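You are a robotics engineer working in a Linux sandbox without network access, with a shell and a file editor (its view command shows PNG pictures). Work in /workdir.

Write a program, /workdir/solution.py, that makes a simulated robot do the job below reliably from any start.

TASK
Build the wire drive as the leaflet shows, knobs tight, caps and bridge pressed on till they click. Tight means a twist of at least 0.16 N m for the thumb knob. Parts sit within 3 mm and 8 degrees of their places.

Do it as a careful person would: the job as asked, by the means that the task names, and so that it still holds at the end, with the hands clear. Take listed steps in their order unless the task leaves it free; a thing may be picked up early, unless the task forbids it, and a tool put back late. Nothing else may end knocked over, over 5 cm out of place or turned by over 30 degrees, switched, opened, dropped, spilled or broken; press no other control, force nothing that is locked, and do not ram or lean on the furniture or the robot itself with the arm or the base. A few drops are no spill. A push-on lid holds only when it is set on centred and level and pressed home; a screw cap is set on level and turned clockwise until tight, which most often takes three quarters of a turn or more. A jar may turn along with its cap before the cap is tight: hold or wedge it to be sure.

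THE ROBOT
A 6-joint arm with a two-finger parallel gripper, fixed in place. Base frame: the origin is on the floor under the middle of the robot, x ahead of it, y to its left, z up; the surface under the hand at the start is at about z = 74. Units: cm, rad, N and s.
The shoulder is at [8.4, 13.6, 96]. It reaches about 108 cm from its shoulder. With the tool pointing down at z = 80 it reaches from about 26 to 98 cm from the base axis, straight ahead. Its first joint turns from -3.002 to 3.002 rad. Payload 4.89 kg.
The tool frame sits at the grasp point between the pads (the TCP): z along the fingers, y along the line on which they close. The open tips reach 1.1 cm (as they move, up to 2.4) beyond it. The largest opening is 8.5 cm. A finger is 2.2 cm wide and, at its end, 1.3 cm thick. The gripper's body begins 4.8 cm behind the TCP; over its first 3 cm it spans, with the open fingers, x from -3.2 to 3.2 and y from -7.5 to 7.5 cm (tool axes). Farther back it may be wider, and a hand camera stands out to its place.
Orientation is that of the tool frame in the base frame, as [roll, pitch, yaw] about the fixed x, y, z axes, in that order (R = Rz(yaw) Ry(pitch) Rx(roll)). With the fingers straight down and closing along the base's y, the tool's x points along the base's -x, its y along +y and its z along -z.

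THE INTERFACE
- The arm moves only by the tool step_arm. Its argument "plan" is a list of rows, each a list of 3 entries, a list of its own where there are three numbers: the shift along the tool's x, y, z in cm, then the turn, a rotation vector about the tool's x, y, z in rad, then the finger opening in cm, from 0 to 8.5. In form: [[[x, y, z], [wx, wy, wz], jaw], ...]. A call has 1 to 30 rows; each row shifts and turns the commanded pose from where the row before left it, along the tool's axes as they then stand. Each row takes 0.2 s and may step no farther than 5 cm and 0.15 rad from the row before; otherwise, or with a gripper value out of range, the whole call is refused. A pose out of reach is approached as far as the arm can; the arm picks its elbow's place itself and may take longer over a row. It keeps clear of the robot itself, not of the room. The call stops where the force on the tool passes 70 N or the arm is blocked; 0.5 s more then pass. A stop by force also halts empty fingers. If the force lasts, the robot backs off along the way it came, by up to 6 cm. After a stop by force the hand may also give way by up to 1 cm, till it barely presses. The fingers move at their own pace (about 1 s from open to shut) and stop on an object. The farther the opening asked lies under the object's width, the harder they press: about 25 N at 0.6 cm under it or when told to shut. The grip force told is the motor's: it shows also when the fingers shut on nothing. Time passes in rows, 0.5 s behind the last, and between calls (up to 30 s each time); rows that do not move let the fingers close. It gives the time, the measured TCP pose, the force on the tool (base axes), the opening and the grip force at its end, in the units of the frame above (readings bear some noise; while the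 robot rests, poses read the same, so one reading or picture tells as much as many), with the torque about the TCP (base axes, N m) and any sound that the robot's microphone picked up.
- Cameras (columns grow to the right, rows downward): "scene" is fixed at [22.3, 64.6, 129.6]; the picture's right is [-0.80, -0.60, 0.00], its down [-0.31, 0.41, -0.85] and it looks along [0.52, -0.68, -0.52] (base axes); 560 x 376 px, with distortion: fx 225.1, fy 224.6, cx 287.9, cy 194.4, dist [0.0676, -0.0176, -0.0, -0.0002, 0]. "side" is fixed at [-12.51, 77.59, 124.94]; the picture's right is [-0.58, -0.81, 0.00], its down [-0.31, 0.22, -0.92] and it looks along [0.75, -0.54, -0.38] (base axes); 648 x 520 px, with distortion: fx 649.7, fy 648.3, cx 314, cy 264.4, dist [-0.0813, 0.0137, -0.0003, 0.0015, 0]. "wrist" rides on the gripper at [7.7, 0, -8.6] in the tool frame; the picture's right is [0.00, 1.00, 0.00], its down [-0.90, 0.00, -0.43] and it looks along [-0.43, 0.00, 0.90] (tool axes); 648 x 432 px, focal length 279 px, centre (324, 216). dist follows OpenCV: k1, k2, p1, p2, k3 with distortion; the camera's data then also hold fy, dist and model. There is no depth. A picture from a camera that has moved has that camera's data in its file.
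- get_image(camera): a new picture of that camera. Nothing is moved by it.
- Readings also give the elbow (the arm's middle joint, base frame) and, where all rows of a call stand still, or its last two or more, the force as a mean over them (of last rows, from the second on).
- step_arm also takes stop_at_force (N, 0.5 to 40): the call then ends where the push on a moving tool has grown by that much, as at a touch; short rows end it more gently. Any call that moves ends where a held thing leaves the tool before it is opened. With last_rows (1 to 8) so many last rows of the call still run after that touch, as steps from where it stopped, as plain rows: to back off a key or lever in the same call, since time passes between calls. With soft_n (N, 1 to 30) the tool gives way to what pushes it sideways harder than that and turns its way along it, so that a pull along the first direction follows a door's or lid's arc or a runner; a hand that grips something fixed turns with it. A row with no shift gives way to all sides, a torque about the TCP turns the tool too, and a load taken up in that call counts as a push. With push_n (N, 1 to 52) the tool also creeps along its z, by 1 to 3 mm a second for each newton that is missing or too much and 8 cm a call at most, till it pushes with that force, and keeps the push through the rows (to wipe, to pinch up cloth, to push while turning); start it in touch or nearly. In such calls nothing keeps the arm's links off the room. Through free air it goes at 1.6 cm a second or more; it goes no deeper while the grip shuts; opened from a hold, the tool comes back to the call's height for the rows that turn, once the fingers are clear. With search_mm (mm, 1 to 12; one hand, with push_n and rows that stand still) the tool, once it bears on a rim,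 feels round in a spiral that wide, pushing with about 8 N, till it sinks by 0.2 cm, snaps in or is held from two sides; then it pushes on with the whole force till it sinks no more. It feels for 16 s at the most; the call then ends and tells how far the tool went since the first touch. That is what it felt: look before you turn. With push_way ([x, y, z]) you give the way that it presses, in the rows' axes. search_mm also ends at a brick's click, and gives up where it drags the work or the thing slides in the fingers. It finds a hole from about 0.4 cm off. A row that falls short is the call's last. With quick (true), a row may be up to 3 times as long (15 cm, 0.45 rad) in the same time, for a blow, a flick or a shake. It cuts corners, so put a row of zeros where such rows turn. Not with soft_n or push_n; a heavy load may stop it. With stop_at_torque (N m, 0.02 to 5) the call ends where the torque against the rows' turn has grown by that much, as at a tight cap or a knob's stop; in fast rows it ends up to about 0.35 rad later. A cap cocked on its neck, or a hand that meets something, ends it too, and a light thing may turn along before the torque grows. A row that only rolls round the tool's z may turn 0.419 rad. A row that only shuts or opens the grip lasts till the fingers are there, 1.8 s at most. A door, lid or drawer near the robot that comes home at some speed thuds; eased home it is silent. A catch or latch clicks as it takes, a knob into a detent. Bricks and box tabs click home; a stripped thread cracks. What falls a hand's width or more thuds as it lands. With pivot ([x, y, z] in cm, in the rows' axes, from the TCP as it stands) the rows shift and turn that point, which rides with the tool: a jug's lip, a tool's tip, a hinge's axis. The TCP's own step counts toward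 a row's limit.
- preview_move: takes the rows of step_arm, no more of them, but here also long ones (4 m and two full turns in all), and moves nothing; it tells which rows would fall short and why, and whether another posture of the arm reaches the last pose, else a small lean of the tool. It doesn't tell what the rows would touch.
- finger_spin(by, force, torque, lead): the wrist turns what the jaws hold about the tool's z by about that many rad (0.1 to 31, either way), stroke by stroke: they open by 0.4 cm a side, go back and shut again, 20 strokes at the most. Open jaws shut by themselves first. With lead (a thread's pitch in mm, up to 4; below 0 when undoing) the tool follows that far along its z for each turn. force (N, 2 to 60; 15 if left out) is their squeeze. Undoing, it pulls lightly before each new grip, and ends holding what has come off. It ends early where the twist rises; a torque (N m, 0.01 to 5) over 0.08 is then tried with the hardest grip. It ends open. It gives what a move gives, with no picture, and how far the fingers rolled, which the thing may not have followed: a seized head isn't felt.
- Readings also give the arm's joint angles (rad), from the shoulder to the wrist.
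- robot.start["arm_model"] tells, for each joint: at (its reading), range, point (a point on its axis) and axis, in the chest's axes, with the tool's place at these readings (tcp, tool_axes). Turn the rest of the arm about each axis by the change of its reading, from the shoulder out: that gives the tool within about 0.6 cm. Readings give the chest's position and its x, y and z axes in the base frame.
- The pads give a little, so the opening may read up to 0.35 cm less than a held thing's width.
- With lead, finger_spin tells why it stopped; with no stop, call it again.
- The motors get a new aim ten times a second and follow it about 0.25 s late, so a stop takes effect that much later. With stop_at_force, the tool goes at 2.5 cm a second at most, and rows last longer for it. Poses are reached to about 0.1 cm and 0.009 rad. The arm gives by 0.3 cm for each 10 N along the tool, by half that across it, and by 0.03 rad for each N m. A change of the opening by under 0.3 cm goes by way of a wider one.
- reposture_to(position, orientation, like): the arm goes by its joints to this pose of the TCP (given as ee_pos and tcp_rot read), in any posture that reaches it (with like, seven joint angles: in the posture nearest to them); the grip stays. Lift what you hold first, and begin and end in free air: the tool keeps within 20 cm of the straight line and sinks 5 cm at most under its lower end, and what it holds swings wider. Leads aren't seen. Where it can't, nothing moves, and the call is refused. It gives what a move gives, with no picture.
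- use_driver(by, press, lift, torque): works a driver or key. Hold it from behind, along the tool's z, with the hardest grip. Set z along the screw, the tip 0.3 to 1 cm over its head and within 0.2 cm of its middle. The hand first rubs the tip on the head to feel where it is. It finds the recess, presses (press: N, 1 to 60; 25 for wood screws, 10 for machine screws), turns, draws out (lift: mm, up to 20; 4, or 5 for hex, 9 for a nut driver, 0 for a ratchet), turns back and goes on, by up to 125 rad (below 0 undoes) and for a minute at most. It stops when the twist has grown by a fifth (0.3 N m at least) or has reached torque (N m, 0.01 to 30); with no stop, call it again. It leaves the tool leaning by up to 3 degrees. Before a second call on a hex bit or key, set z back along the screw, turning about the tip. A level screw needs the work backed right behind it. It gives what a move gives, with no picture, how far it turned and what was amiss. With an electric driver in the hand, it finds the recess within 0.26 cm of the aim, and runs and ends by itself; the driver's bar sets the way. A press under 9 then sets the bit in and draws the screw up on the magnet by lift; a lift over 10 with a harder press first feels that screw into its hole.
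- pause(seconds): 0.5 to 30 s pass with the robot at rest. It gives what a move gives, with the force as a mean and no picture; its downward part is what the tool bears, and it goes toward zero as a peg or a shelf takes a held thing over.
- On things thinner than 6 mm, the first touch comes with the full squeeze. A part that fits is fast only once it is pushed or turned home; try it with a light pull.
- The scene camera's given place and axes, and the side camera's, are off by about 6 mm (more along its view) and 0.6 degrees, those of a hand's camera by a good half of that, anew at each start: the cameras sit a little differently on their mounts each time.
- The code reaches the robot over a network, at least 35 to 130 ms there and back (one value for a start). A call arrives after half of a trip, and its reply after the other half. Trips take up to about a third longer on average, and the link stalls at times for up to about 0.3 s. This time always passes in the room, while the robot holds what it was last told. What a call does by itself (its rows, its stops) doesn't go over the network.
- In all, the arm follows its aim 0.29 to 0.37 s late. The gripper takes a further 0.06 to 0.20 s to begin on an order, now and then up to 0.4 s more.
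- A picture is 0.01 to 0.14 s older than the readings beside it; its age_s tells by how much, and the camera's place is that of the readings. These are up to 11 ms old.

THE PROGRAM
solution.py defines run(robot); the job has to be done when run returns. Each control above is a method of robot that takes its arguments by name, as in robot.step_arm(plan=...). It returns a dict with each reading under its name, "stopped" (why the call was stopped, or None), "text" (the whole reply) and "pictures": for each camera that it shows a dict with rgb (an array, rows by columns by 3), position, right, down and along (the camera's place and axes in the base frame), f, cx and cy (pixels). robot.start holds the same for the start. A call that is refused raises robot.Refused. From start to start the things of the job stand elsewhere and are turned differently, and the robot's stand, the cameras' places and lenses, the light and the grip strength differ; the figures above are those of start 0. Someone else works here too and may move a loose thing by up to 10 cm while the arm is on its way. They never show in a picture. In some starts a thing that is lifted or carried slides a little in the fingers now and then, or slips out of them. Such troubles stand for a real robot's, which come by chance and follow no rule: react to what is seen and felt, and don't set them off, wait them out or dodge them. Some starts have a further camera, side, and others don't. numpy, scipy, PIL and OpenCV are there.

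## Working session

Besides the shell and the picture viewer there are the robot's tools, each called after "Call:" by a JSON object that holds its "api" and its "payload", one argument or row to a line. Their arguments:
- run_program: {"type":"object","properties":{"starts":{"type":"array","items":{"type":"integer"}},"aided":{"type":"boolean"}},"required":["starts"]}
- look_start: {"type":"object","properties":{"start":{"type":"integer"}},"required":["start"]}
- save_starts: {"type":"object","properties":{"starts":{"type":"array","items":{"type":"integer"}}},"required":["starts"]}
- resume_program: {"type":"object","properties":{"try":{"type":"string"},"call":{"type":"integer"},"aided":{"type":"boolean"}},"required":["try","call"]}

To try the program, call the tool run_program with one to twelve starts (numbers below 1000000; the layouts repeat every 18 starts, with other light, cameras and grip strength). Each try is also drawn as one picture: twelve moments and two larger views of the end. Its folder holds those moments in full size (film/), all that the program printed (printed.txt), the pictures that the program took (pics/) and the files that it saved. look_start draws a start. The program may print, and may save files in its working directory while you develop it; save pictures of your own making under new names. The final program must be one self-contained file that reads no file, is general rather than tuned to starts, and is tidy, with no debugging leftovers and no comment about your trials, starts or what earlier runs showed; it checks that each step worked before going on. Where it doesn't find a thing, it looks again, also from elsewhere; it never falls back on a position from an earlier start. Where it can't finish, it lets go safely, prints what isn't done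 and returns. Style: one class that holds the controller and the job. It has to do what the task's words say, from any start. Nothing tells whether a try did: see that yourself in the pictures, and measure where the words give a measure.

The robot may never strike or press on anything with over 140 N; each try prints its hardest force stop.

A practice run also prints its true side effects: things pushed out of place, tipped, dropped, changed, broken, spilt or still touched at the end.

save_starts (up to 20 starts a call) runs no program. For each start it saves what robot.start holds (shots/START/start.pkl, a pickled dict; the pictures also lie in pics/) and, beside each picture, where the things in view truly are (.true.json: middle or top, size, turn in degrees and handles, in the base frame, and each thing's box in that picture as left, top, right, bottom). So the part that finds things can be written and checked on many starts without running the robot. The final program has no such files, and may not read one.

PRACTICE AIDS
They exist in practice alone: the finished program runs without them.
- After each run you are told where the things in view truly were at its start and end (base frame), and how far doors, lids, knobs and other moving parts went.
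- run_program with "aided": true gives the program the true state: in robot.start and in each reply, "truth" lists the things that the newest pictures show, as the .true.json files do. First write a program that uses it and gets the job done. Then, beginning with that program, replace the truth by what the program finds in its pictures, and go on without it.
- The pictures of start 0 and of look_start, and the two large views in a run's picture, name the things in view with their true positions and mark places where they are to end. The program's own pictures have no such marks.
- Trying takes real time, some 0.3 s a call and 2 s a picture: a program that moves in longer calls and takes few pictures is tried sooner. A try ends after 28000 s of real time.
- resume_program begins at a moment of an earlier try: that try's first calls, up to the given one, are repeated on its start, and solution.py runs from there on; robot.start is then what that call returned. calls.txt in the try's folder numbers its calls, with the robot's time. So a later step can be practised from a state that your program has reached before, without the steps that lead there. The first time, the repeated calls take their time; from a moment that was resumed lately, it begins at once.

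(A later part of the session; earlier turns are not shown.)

Call:
{"api": "run_program", "payload": {
  "starts": [200,201,202,203,204,205,206,207,208,209]
}}

```text
start 200: the program ran to its end; ended at 1285 s after 472 calls; force stops 0; side effects: none; picture: runs/037_start200/film.png
truly, at the start (base frame, cm): inlet guide middle [49.9, 43.8, 75.3], turned 174.0 degrees; middle guide middle [72.0, -18.3, 75.3], turned 119.0 degrees; outlet guide middle [83.5, 19.9, 75.3], turned -104.0 degrees; drive roll middle [76.1, 64.9, 74.6], turned -108.0 degrees; left red arm middle [69.0, 43.9, 75.7], turned 140.0 degrees; pressure roll middle [76.4, 33.0, 74.6], turned -30.0 degrees; tensioner middle [92.0, 46.6, 74.9], turned -74.0 degrees; drive roll middle [59.4, 4.9, 74.6], turned -20.0 degrees; right red arm middle [78.0, -0.6, 75.7], turned -100.0 degrees; pressure roll middle [58.9, -5.4, 74.6], turned 11.0 degrees; tensioner middle [55.0, -15.8, 74.9], turned -43.0 degrees; thumb knob middle [83.5, 57.1, 75.0], turned 14.0 degrees; yellow cap middle [76.9, 47.4, 74.6], turned 158.0 degrees; thumb knob middle [77.4, 7.9, 75.0], turned 68.0 degrees; yellow cap middle [63.2, -31.5, 74.6], turned -116.0 degrees; green bridge middle [47.9, 52.8, 74.8], turned 95.0 degrees
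truly, at the end (base frame, cm): inlet guide middle [66.7, 29.9, 78.3], turned -90.0 degrees; middle guide middle [66.7, 20.0, 78.3], turned 90.0 degrees; outlet guide middle [66.7, 10.1, 78.3], turned 90.0 degrees; drive roll middle [64.7, 15.5, 78.6], turned -150.0 degrees; left red arm middle [69.2, 25.0, 78.7], turned -90.0 degrees; pressure roll middle [68.8, 24.5, 78.6], turned -45.0 degrees; tensioner middle [69.3, 11.3, 79.6], turned -90.0 degrees; drive roll middle [64.6, 24.5, 78.6], turned 29.0 degrees; right red arm middle [69.2, 15.0, 78.7], turned -89.0 degrees; pressure roll middle [68.8, 15.4, 78.6], turned -54.0 degrees; tensioner middle [69.3, 28.7, 79.6], turned -90.0 degrees; thumb knob middle [64.7, 15.5, 80.2], turned -8.0 degrees; yellow cap middle [68.8, 24.5, 79.9], turned 138.0 degrees; thumb knob middle [64.7, 24.5, 80.2], turned -67.0 degrees; yellow cap middle [68.8, 15.5, 79.9], turned -156.0 degrees; green bridge middle [69.5, 20.0, 79.7], turned 90.0 degrees
The wire drive is built.

start 201: the program ran to its end; ended at 1348 s after 527 calls; force stops 0; side effects: none; picture: runs/037_start201/film.png
truly, at the start (base frame, cm): inlet guide middle [86.7, 52.0, 75.3], turned -95.0 degrees; middle guide middle [87.1, -38.1, 75.3], turned 143.0 degrees; outlet guide middle [70.3, -50.7, 75.3], turned -79.0 degrees; drive roll middle [67.2, 31.5, 74.6], turned 146.0 degrees; left red arm middle [80.4, 46.2, 75.7], turned 86.0 degrees; pressure roll middle [58.5, 20.2, 74.6], turned -178.0 degrees; tensioner middle [62.3, 49.2, 74.9], turned -107.0 degrees; drive roll middle [81.0, 12.8, 74.6], turned -121.0 degrees; right red arm middle [94.8, -31.2, 75.7], turned 12.0 degrees; pressure roll middle [75.9, -28.2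, 74.6], turned 56.0 degrees; tensioner middle [67.6, -35.0, 74.9], turned 153.0 degrees; thumb knob middle [86.8, 4.7, 75.0], turned -136.0 degrees; yellow cap middle [89.4, 15.6, 74.6], turned 156.0 degrees; thumb knob middle [66.9, -13.5, 75.0], turned -55.0 degrees; yellow cap middle [83.0, -8.8, 74.6], turned 22.0 degrees; green bridge middle [98.3, 37.0, 74.8], turned -177.0 degrees
truly, at the end (base frame, cm): inlet guide middle [71.7, 14.9, 78.3], turned -90.0 degrees; middle guide middle [71.7, 5.0, 78.3], turned 90.0 degrees; outlet guide middle [71.7, -4.9, 78.3], turned 90.0 degrees; drive roll middle [69.6, 0.5, 78.6], turned 95.0 degrees; left red arm middle [74.2, 10.0, 78.7], turned -90.0 degrees; pressure roll middle [73.8, 9.5, 78.6], turned 165.0 degrees; tensioner middle [74.3, 13.6, 79.6], turned -90.0 degrees; drive roll middle [69.7, 9.5, 78.6], turned 150.0 degrees; right red arm middle [74.2, 0.0, 78.7], turned -90.0 degrees; pressure roll middle [73.7, 0.5, 78.6], turned 8.0 degrees; tensioner middle [74.3, -3.6, 79.6], turned -90.0 degrees; thumb knob middle [69.7, 9.5, 80.2], turned 136.0 degrees; yellow cap middle [73.8, 9.5, 79.9], turned 90.0 degrees; thumb knob middle [69.7, 0.5, 80.2], turned -171.0 degrees; yellow cap middle [73.7, 0.5, 79.9], turned -38.0 degrees; green bridge middle [74.5, 5.0, 79.7], turned 90.0 degrees
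The wire drive is built.

start 202: the program ran to its end; ended at 1398 s after 509 calls; force stops 0; side effects: none; picture: runs/037_start202/film.png
truly, at the start (base frame, cm): inlet guide middle [41.5, 23.4, 75.3], turned 123.0 degrees; middle guide middle [69.8, 6.4, 75.3], turned 54.0 degrees; outlet guide middle [72.5, -32.8, 75.3], turned -5.0 degrees; drive roll middle [46.9, 40.2, 74.6], turned 169.0 degrees; left red arm middle [66.8, 17.6, 75.7], turned -110.0 degrees; pressure roll middle [62.2, 38.7, 74.6], turned 179.0 degrees; tensioner middle [43.2, 65.5, 74.9], turned 90.0 degrees; drive roll middle [56.1, -16.0, 74.6], turned -76.0 degrees; right red arm middle [79.3, -22.8, 75.7], turned -64.0 degrees; pressure roll middle [69.5, -9.5, 74.6], turned 80.0 degrees; tensioner middle [56.1, -30.3, 74.9], turned 169.0 degrees; thumb knob middle [49.9, 14.1, 75.0], turned -108.0 degrees; yellow cap middle [51.7, 37.6, 74.6], turned 95.0 degrees; thumb knob middle [61.8, -13.1, 75.0], turned 159.0 degrees; yellow cap middle [47.0, 3.4, 74.6], turned -166.0 degrees; green bridge middle [64.8, 30.8, 74.8], turned -75.0 degrees
truly, at the end (base frame, cm): inlet guide middle [56.7, 19.9, 78.3], turned -90.0 degrees; middle guide middle [56.7, 10.0, 78.3], turned 90.0 degrees; outlet guide middle [56.7, 0.1, 78.3], turned 90.0 degrees; drive roll middle [54.7, 14.5, 78.6], turned 151.0 degrees; left red arm middle [59.2, 15.0, 78.7], turned -90.0 degrees; pressure roll middle [58.8, 14.5, 78.6], turned 160.0 degrees; tensioner middle [59.3, 18.6, 79.6], turned -90.0 degrees; drive roll middle [54.6, 5.5, 78.6], turned -89.0 degrees; right red arm middle [59.2, 5.0, 78.7], turned -90.0 degrees; pressure roll middle [58.7, 5.5, 78.6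], turned 128.0 degrees; tensioner middle [59.3, 1.4, 79.6], turned -90.0 degrees; thumb knob middle [54.7, 5.5, 80.2], turned -122.0 degrees; yellow cap middle [58.8, 14.5, 79.9], turned 75.0 degrees; thumb knob middle [54.7, 14.5, 80.2], turned 44.0 degrees; yellow cap middle [58.7, 5.5, 79.9], turned -175.0 degrees; green bridge middle [59.5, 10.0, 79.7], turned -90.0 degrees
the pressure roll was not between the fingers
The wire drive is built.

start 203: the program ran to its end; ended at 1813 s after 636 calls; force stops 0; side effects: none; picture: runs/037_start203/film.png
truly, at the start (base frame, cm): inlet guide middle [77.6, 49.5, 75.3], turned 178.0 degrees; middle guide middle [64.0, 7.4, 75.3], turned 52.0 degrees; outlet guide middle [70.2, 16.8, 75.3], turned 115.0 degrees; drive roll middle [63.1, 54.9, 74.6], turned 158.0 degrees; left red arm middle [68.1, 77.3, 75.7], turned 152.0 degrees; pressure roll middle [57.0, 77.2, 74.6], turned 108.0 degrees; tensioner middle [59.5, 66.2, 74.9], turned 44.0 degrees; drive roll middle [54.2, 32.0, 74.6], turned -79.0 degrees; right red arm middle [72.8, 5.5, 75.7], turned -36.0 degrees; pressure roll middle [49.7, 16.9, 74.6], turned -64.0 degrees; tensioner middle [52.2, 2.4, 74.9], turned -146.0 degrees; thumb knob middle [78.0, 67.4, 75.0], turned -73.0 degrees; yellow cap middle [68.7, 29.9, 74.6], turned 104.0 degrees; thumb knob middle [51.7, 24.5, 75.0], turned -163.0 degrees; yellow cap middle [49.4, -13.5, 74.6], turned -24.0 degrees; green bridge middle [73.0, 37.1, 74.8], turned 104.0 degrees
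truly, at the end (base frame, cm): inlet guide middle [61.7, 34.9, 78.3], turned -90.0 degrees; middle guide middle [61.7, 25.0, 78.3], turned 90.0 degrees; outlet guide middle [61.7, 15.1, 78.3], turned 90.0 degrees; drive roll middle [59.7, 29.5, 78.6], turned 93.0 degrees; left red arm middle [64.2, 30.0, 78.7], turned -90.0 degrees; pressure roll middle [63.8, 20.5, 78.6], turned 157.0 degrees; tensioner middle [64.3, 33.7, 79.6], turned -89.0 degrees; drive roll middle [59.7, 20.5, 78.6], turned -151.0 degrees; right red arm middle [64.3, 20.0, 78.7], turned -89.0 degrees; pressure roll middle [63.8, 29.5, 78.6], turned -64.0 degrees; tensioner middle [64.3, 16.3, 79.6], turned -91.0 degrees; thumb knob middle [59.6, 20.5, 80.2], turned -117.0 degrees; yellow cap middle [63.8, 20.5, 79.9], turned -152.0 degrees; thumb knob middle [59.7, 29.5, 80.2], turned 43.0 degrees; yellow cap middle [63.8, 29.5, 79.9], turned 16.0 degrees; green bridge middle [64.5, 25.0, 79.7], turned 90.0 degrees
the middle guide slipped out of the fingers
the middle guide slipped out of the fingers
the yellow cap slipped out of the fingers
The wire drive is built.

start 204: the program ran to its end; ended at 1256 s after 472 calls; force stops 0; side effects: none; picture: runs/037_start204/film.png
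truly, at the start (base frame, cm): inlet guide middle [65.2, 27.6, 75.3], turned -122.0 degrees; middle guide middle [82.6, 7.9, 75.3], turned 151.0 degrees; outlet guide middle [69.3, -27.5, 75.3], turned 26.0 degrees; drive roll middle [73.8, 30.3, 74.6], turned -74.0 degrees; left red arm middle [54.5, 22.7, 75.7], turned -153.0 degrees; pressure roll middle [60.2, 46.3, 74.6], turned 97.0 degrees; tensioner middle [76.6, 39.8, 74.9], turned -106.0 degrees; drive roll middle [87.0, -23.7, 74.6], turned -126.0 degrees; right red arm middle [58.7, -3.5, 75.7], turned 91.0 degrees; pressure roll middle [66.7, -14.1, 74.6], turned 97.0 degrees; tensioner middle [50.4, -39.5, 74.9], turned 2.0 degrees; thumb knob middle [59.7, 52.2, 75.0], turned 156.0 degrees; yellow cap middle [72.6, 24.7, 74.6], turned 71.0 degrees; thumb knob middle [57.5, -31.2, 75.0], turned 96.0 degrees; yellow cap middle [73.8, -21.2, 74.6], turned -150.0 degrees; green bridge middle [53.3, 5.3, 74.8], turned 5.0 degrees
truly, at the end (base frame, cm): inlet guide middle [66.7, 14.9, 78.3], turned -90.0 degrees; middle guide middle [66.7, 5.0, 78.3], turned 90.0 degrees; outlet guide middle [66.7, -4.9, 78.3], turned 90.0 degrees; drive roll middle [64.7, 9.5, 78.6], turned -91.0 degrees; left red arm middle [69.2, 10.0, 78.7], turned -90.0 degrees; pressure roll middle [68.8, 0.5, 78.6], turned -16.0 degrees; tensioner middle [69.3, 13.6, 79.6], turned -90.0 degrees; drive roll middle [64.7, 0.5, 78.6], turned -30.0 degrees; right red arm middle [69.3, 0.0, 78.7], turned -90.0 degrees; pressure roll middle [68.7, 9.5, 78.6], turned 132.0 degrees; tensioner middle [69.3, -3.6, 79.6], turned -90.0 degrees; thumb knob middle [64.7, 9.5, 80.2], turned -12.0 degrees; yellow cap middle [68.7, 9.5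, 79.9], turned 61.0 degrees; thumb knob middle [64.7, 0.5, 80.2], turned 0.0 degrees; yellow cap middle [68.8, 0.5, 79.9], turned 160.0 degrees; green bridge middle [69.5, 5.0, 79.7], turned -90.0 degrees
the drive roll slipped out of the fingers
The wire drive is built.

start 205: the program ran to its end; ended at 1637 s after 614 calls; force stops 0; side effects: none; picture: runs/037_start205/film.png
truly, at the start (base frame, cm): inlet guide middle [68.1, 73.1, 75.3], turned 71.0 degrees; middle guide middle [76.1, 19.4, 75.3], turned 67.0 degrees; outlet guide middle [56.6, -5.2, 75.3], turned 156.0 degrees; drive roll middle [84.4, 50.5, 74.6], turned -176.0 degrees; left red arm middle [70.9, 56.9, 75.7], turned -77.0 degrees; pressure roll middle [74.0, 27.9, 74.6], turned -41.0 degrees; tensioner middle [61.3, 71.1, 74.9], turned 2.0 degrees; drive roll middle [44.1, -15.0, 74.6], turned 73.0 degrees; right red arm middle [79.2, -16.3, 75.7], turned 165.0 degrees; pressure roll middle [76.7, -1.3, 74.6], turned 31.0 degrees; tensioner middle [63.1, -27.8, 74.9], turned -17.0 degrees; thumb knob middle [69.3, 42.2, 75.0], turned 131.0 degrees; yellow cap middle [51.8, 54.0, 74.6], turned -41.0 degrees; thumb knob middle [70.1, 5.0, 75.0], turned -100.0 degrees; yellow cap middle [69.0, -7.1, 74.6], turned 53.0 degrees; green bridge middle [43.1, 61.7, 74.8], turned 131.0 degrees
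truly, at the end (base frame, cm): inlet guide middle [61.7, 24.9, 78.3], turned -90.0 degrees; middle guide middle [61.7, 15.0, 78.3], turned 90.0 degrees; outlet guide middle [61.7, 5.1, 78.3], turned 90.0 degrees; drive roll middle [59.7, 10.5, 78.6], turned 149.0 degrees; left red arm middle [64.2, 20.0, 78.7], turned -90.0 degrees; pressure roll middle [63.8, 19.5, 78.6], turned -99.0 degrees; tensioner middle [64.3, 23.7, 79.6], turned -90.0 degrees; drive roll middle [59.7, 19.5, 78.6], turned 91.0 degrees; right red arm middle [64.2, 10.0, 78.7], turned -90.0 degrees; pressure roll middle [63.7, 10.4, 78.6], turned 86.0 degrees; tensioner middle [64.3, 6.4, 79.6], turned -90.0 degrees; thumb knob middle [59.7, 19.5, 80.2], turned -34.0 degrees; yellow cap middle [63.8, 19.5, 79.9], turned -81.0 degrees; thumb knob middle [59.7, 10.5, 80.2], turned -114.0 degrees; yellow cap middle [63.7, 10.5, 79.9], turned -7.0 degrees; green bridge middle [64.5, 15.0, 79.7], turned 90.0 degrees
the inlet guide slipped out of the fingers
the left red arm slipped out of the fingers
the pressure roll was not between the fingers
the pressure roll lay where the fingers could not take it
the pressure roll slipped out of the fingers
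the pressure roll lay where the fingers could not take it
The wire drive is built.

start 206: the program ran to its end; ended at 1512 s after 593 calls; force stops 0; side effects: none; picture: runs/037_start206/film.png
truly, at the start (base frame, cm): inlet guide middle [71.6, 38.3, 75.3], turned 100.0 degrees; middle guide middle [70.6, -38.6, 75.3], turned 31.0 degrees; outlet guide middle [53.9, -19.2, 75.3], turned -67.0 degrees; drive roll middle [78.4, 15.5, 74.6], turned 141.0 degrees; left red arm middle [70.8, 47.4, 75.7], turned -162.0 degrees; pressure roll middle [49.3, 24.8, 74.6], turned 105.0 degrees; tensioner middle [80.0, 59.3, 74.9], turned 62.0 degrees; drive roll middle [60.9, -8.7, 74.6], turned 51.0 degrees; right red arm middle [76.8, -22.2, 75.7], turned -104.0 degrees; pressure roll middle [75.5, -8.2, 74.6], turned -150.0 degrees; tensioner middle [69.7, -22.6, 74.9], turned -164.0 degrees; thumb knob middle [50.8, 46.7, 75.0], turned -36.0 degrees; yellow cap middle [60.1, 21.9, 74.6], turned 171.0 degrees; thumb knob middle [90.8, -15.3, 75.0], turned 175.0 degrees; yellow cap middle [73.8, -0.3, 74.6], turned -164.0 degrees; green bridge middle [54.5, 3.4, 74.8], turned -124.0 degrees
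truly, at the end (base frame, cm): inlet guide middle [66.7, 19.9, 78.3], turned -90.0 degrees; middle guide middle [66.7, 10.0, 78.3], turned 90.0 degrees; outlet guide middle [66.7, 0.1, 78.3], turned 90.0 degrees; drive roll middle [64.7, 14.5, 78.6], turned 150.0 degrees; left red arm middle [69.2, 15.0, 78.7], turned -91.0 degrees; pressure roll middle [68.7, 14.5, 78.6], turned 98.0 degrees; tensioner middle [69.3, 1.4, 79.6], turned -90.0 degrees; drive roll middle [64.7, 5.5, 78.6], turned 31.0 degrees; right red arm middle [69.3, 5.0, 78.7], turned -90.0 degrees; pressure roll middle [68.8, 5.5, 78.6], turned 153.0 degrees; tensioner middle [69.3, 18.6, 79.6], turned -90.0 degrees; thumb knob middle [64.6, 14.5, 80.2], turned 148.0 degrees; yellow cap middle [68.8, 14.5, 79.9], turned 122.0 degrees; thumb knob middle [64.7, 5.5, 80.2], turned 77.0 degrees; yellow cap middle [68.8, 5.5, 79.9], turned -114.0 degrees; green bridge middle [69.5, 10.0, 79.7], turned -90.0 degrees
the outlet guide did not go onto its seat
The wire drive is built.

start 207: the program ran to its end; ended at 1295 s after 506 calls; force stops 0; side effects: none; picture: runs/037_start207/film.png
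truly, at the start (base frame, cm): inlet guide middle [74.8, 39.6, 75.3], turned 59.0 degrees; middle guide middle [78.5, -5.2, 75.3], turned -155.0 degrees; outlet guide middle [56.2, 9.8, 75.3], turned -165.0 degrees; drive roll middle [80.6, 6.5, 74.6], turned 179.0 degrees; left red arm middle [80.6, 58.5, 75.7], turned 37.0 degrees; pressure roll middle [80.9, 28.1, 74.6], turned -90.0 degrees; tensioner middle [55.7, 55.0, 74.9], turned -120.0 degrees; drive roll middle [89.0, -19.4, 74.6], turned 109.0 degrees; right red arm middle [59.7, -9.3, 75.7], turned 133.0 degrees; pressure roll middle [69.0, -19.5, 74.6], turned 9.0 degrees; tensioner middle [51.7, -31.1, 74.9], turned -133.0 degrees; thumb knob middle [65.0, 41.8, 75.0], turned -21.0 degrees; yellow cap middle [54.6, 35.5, 74.6], turned -6.0 degrees; thumb knob middle [67.5, -28.3, 75.0], turned 134.0 degrees; yellow cap middle [75.3, 1.5, 74.6], turned 177.0 degrees; green bridge middle [74.5, 20.4, 74.8], turned -61.0 degrees
truly, at the end (base frame, cm): inlet guide middle [66.7, 24.9, 78.3], turned -90.0 degrees; middle guide middle [66.7, 15.0, 78.3], turned -90.0 degrees; outlet guide middle [66.7, 5.1, 78.3], turned 90.0 degrees; drive roll middle [64.7, 19.5, 78.6], turned 150.0 degrees; left red arm middle [69.3, 20.0, 78.7], turned -90.0 degrees; pressure roll middle [68.8, 19.5, 78.6], turned -99.0 degrees; tensioner middle [69.3, 23.6, 79.6], turned -90.0 degrees; drive roll middle [64.7, 10.5, 78.6], turned 91.0 degrees; right red arm middle [69.3, 10.0, 78.7], turned -90.0 degrees; pressure roll middle [68.8, 10.5, 78.6], turned -41.0 degrees; tensioner middle [69.3, 6.3, 79.6], turned -90.0 degrees; thumb knob middle [64.7, 19.5, 80.2], turned 171.0 degrees; yellow cap middle [68.8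, 19.5, 79.9], turned -25.0 degrees; thumb knob middle [64.6, 10.5, 80.2], turned 24.0 degrees; yellow cap middle [68.8, 10.5, 79.9], turned -143.0 degrees; green bridge middle [69.5, 15.0, 79.7], turned -89.0 degrees
The wire drive is built.

start 208: the program ran to its end; ended at 1262 s after 483 calls; force stops 0; side effects: none; picture: runs/037_start208/film.png
truly, at the start (base frame, cm): inlet guide middle [57.9, 59.4, 75.3], turned -3.0 degrees; middle guide middle [54.7, 4.5, 75.3], turned 74.0 degrees; outlet guide middle [62.3, -38.3, 75.3], turned -169.0 degrees; drive roll middle [70.4, 12.4, 74.6], turned 107.0 degrees; left red arm middle [88.5, 48.1, 75.7], turned 77.0 degrees; pressure roll middle [45.5, 11.9, 74.6], turned 141.0 degrees; tensioner middle [58.0, 45.2, 74.9], turned 45.0 degrees; drive roll middle [71.5, 24.2, 74.6], turned 105.0 degrees; right red arm middle [77.4, -14.9, 75.7], turned 160.0 degrees; pressure roll middle [58.0, -11.6, 74.6], turned 150.0 degrees; tensioner middle [49.0, -26.0, 74.9], turned -179.0 degrees; thumb knob middle [73.6, 32.0, 75.0], turned -141.0 degrees; yellow cap middle [55.6, 55.5, 74.6], turned -128.0 degrees; thumb knob middle [45.7, -15.1, 75.0], turned 43.0 degrees; yellow cap middle [64.2, -26.2, 74.6], turned -102.0 degrees; green bridge middle [69.0, 35.7, 74.8], turned 102.0 degrees
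truly, at the end (base frame, cm): inlet guide middle [61.7, 19.9, 78.3], turned -90.0 degrees; middle guide middle [61.7, 10.0, 78.3], turned 90.0 degrees; outlet guide middle [61.7, 0.1, 78.3], turned 90.0 degrees; drive roll middle [59.6, 5.5, 78.6], turned 30.0 degrees; left red arm middle [64.2, 15.0, 78.7], turned -89.0 degrees; pressure roll middle [63.7, 14.5, 78.6], turned 152.0 degrees; tensioner middle [64.3, 18.6, 79.6], turned -90.0 degrees; drive roll middle [59.6, 14.5, 78.6], turned 148.0 degrees; right red arm middle [64.2, 5.0, 78.7], turned -90.0 degrees; pressure roll middle [63.7, 5.5, 78.6], turned 100.0 degrees; tensioner middle [64.3, 1.4, 79.6], turned -90.0 degrees; thumb knob middle [59.7, 14.5, 80.2], turned 61.0 degrees; yellow cap middle [63.7, 14.5, 79.9], turned -168.0 degrees; thumb knob middle [59.7, 5.5, 80.2], turned -60.0 degrees; yellow cap middle [63.8, 5.5, 79.9], turned -141.0 degrees; green bridge middle [64.5, 10.0, 79.7], turned 90.0 degrees
The wire drive is built.

start 209: the program ran to its end; ended at 1330 s after 507 calls; force stops 0; side effects: none; picture: runs/037_start209/film.png
truly, at the start (base frame, cm): inlet guide middle [82.2, 35.0, 75.3], turned 88.0 degrees; middle guide middle [74.1, -6.9, 75.3], turned 113.0 degrees; outlet guide middle [76.2, -24.3, 75.3], turned 116.0 degrees; drive roll middle [65.8, 43.5, 74.6], turned -171.0 degrees; left red arm middle [45.5, 24.7, 75.7], turned 150.0 degrees; pressure roll middle [71.6, 44.5, 74.6], turned 88.0 degrees; tensioner middle [54.1, 37.6, 74.9], turned 120.0 degrees; drive roll middle [74.8, 21.0, 74.6], turned -27.0 degrees; right red arm middle [48.9, 2.3, 75.7], turned -51.0 degrees; pressure roll middle [85.3, -25.0, 74.6],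 turned 78.0 degrees; tensioner middle [60.4, -19.8, 74.9], turned 106.0 degrees; thumb knob middle [74.0, 71.0, 75.0], turned 89.0 degrees; yellow cap middle [70.6, 55.0, 74.6], turned 103.0 degrees; thumb knob middle [82.2, -2.1, 75.0], turned 25.0 degrees; yellow cap middle [80.8, 4.8, 74.6], turned 56.0 degrees; green bridge middle [53.9, 46.9, 74.8], turned 165.0 degrees
truly, at the end (base frame, cm): inlet guide middle [66.7, 24.9, 78.3], turned -90.0 degrees; middle guide middle [66.7, 15.0, 78.3], turned 90.0 degrees; outlet guide middle [66.7, 5.1, 78.3], turned 90.0 degrees; drive roll middle [64.7, 19.5, 78.6], turned 92.0 degrees; left red arm middle [69.2, 20.0, 78.7], turned -90.0 degrees; pressure roll middle [68.7, 19.5, 78.6], turned 64.0 degrees; tensioner middle [69.3, 6.3, 79.6], turned -90.0 degrees; drive roll middle [64.7, 10.5, 78.6], turned -91.0 degrees; right red arm middle [69.3, 10.0, 78.7], turned -90.0 degrees; pressure roll middle [68.8, 10.4, 78.6], turned 27.0 degrees; tensioner middle [69.3, 23.5, 79.6], turned -90.0 degrees; thumb knob middle [64.7, 10.5, 80.2], turned 47.0 degrees; yellow cap middle [68.8, 10.5, 79.9], turned -7.0 degrees; thumb knob middle [64.7, 19.5, 80.2], turned -112.0 degrees; yellow cap middle [68.7, 19.5, 79.9], turned 65.0 degrees; green bridge middle [69.5, 15.0, 79.7], turned 90.0 degrees
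The wire drive is built.
```

```bash
cd /workdir && md5sum solution.py && wc -l solution.py && ls runs | tail -15 && ls runs/037_start205 && for s in 200 201 202 203 204 205 206 207 208 209; do echo "== $s"; cat runs/037_start$s/printed.txt; done
```

```text
784979f4bb454804c18ae3897c3d9bf2  solution.py
1833 solution.py
035_start163
035_start164
035_start165
036_start15
036_start6
037_start200
037_start201
037_start202
037_start203
037_start204
037_start205
037_start206
037_start207
037_start208
037_start209
calls.txt
film
film.png
pics
printed.txt
solution.py
== 200
The wire drive is built.
== 201
The wire drive is built.
== 202
the pressure roll was not between the fingers
The wire drive is built.
== 203
the middle guide slipped out of the fingers
the middle guide slipped out of the fingers
the yellow cap slipped out of the fingers
The wire drive is built.
== 204
the drive roll slipped out of the fingers
The wire drive is built.
== 205
the inlet guide slipped out of the fingers
the left red arm slipped out of the fingers
the pressure roll was not between the fingers
the pressure roll lay where the fingers could not take it
the pressure roll slipped out of the fingers
the pressure roll lay where the fingers could not take it
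The wire drive is built.
== 206
the outlet guide did not go onto its seat
The wire drive is built.
== 207
The wire drive is built.
== 208
The wire drive is built.
== 209
The wire drive is built.
```

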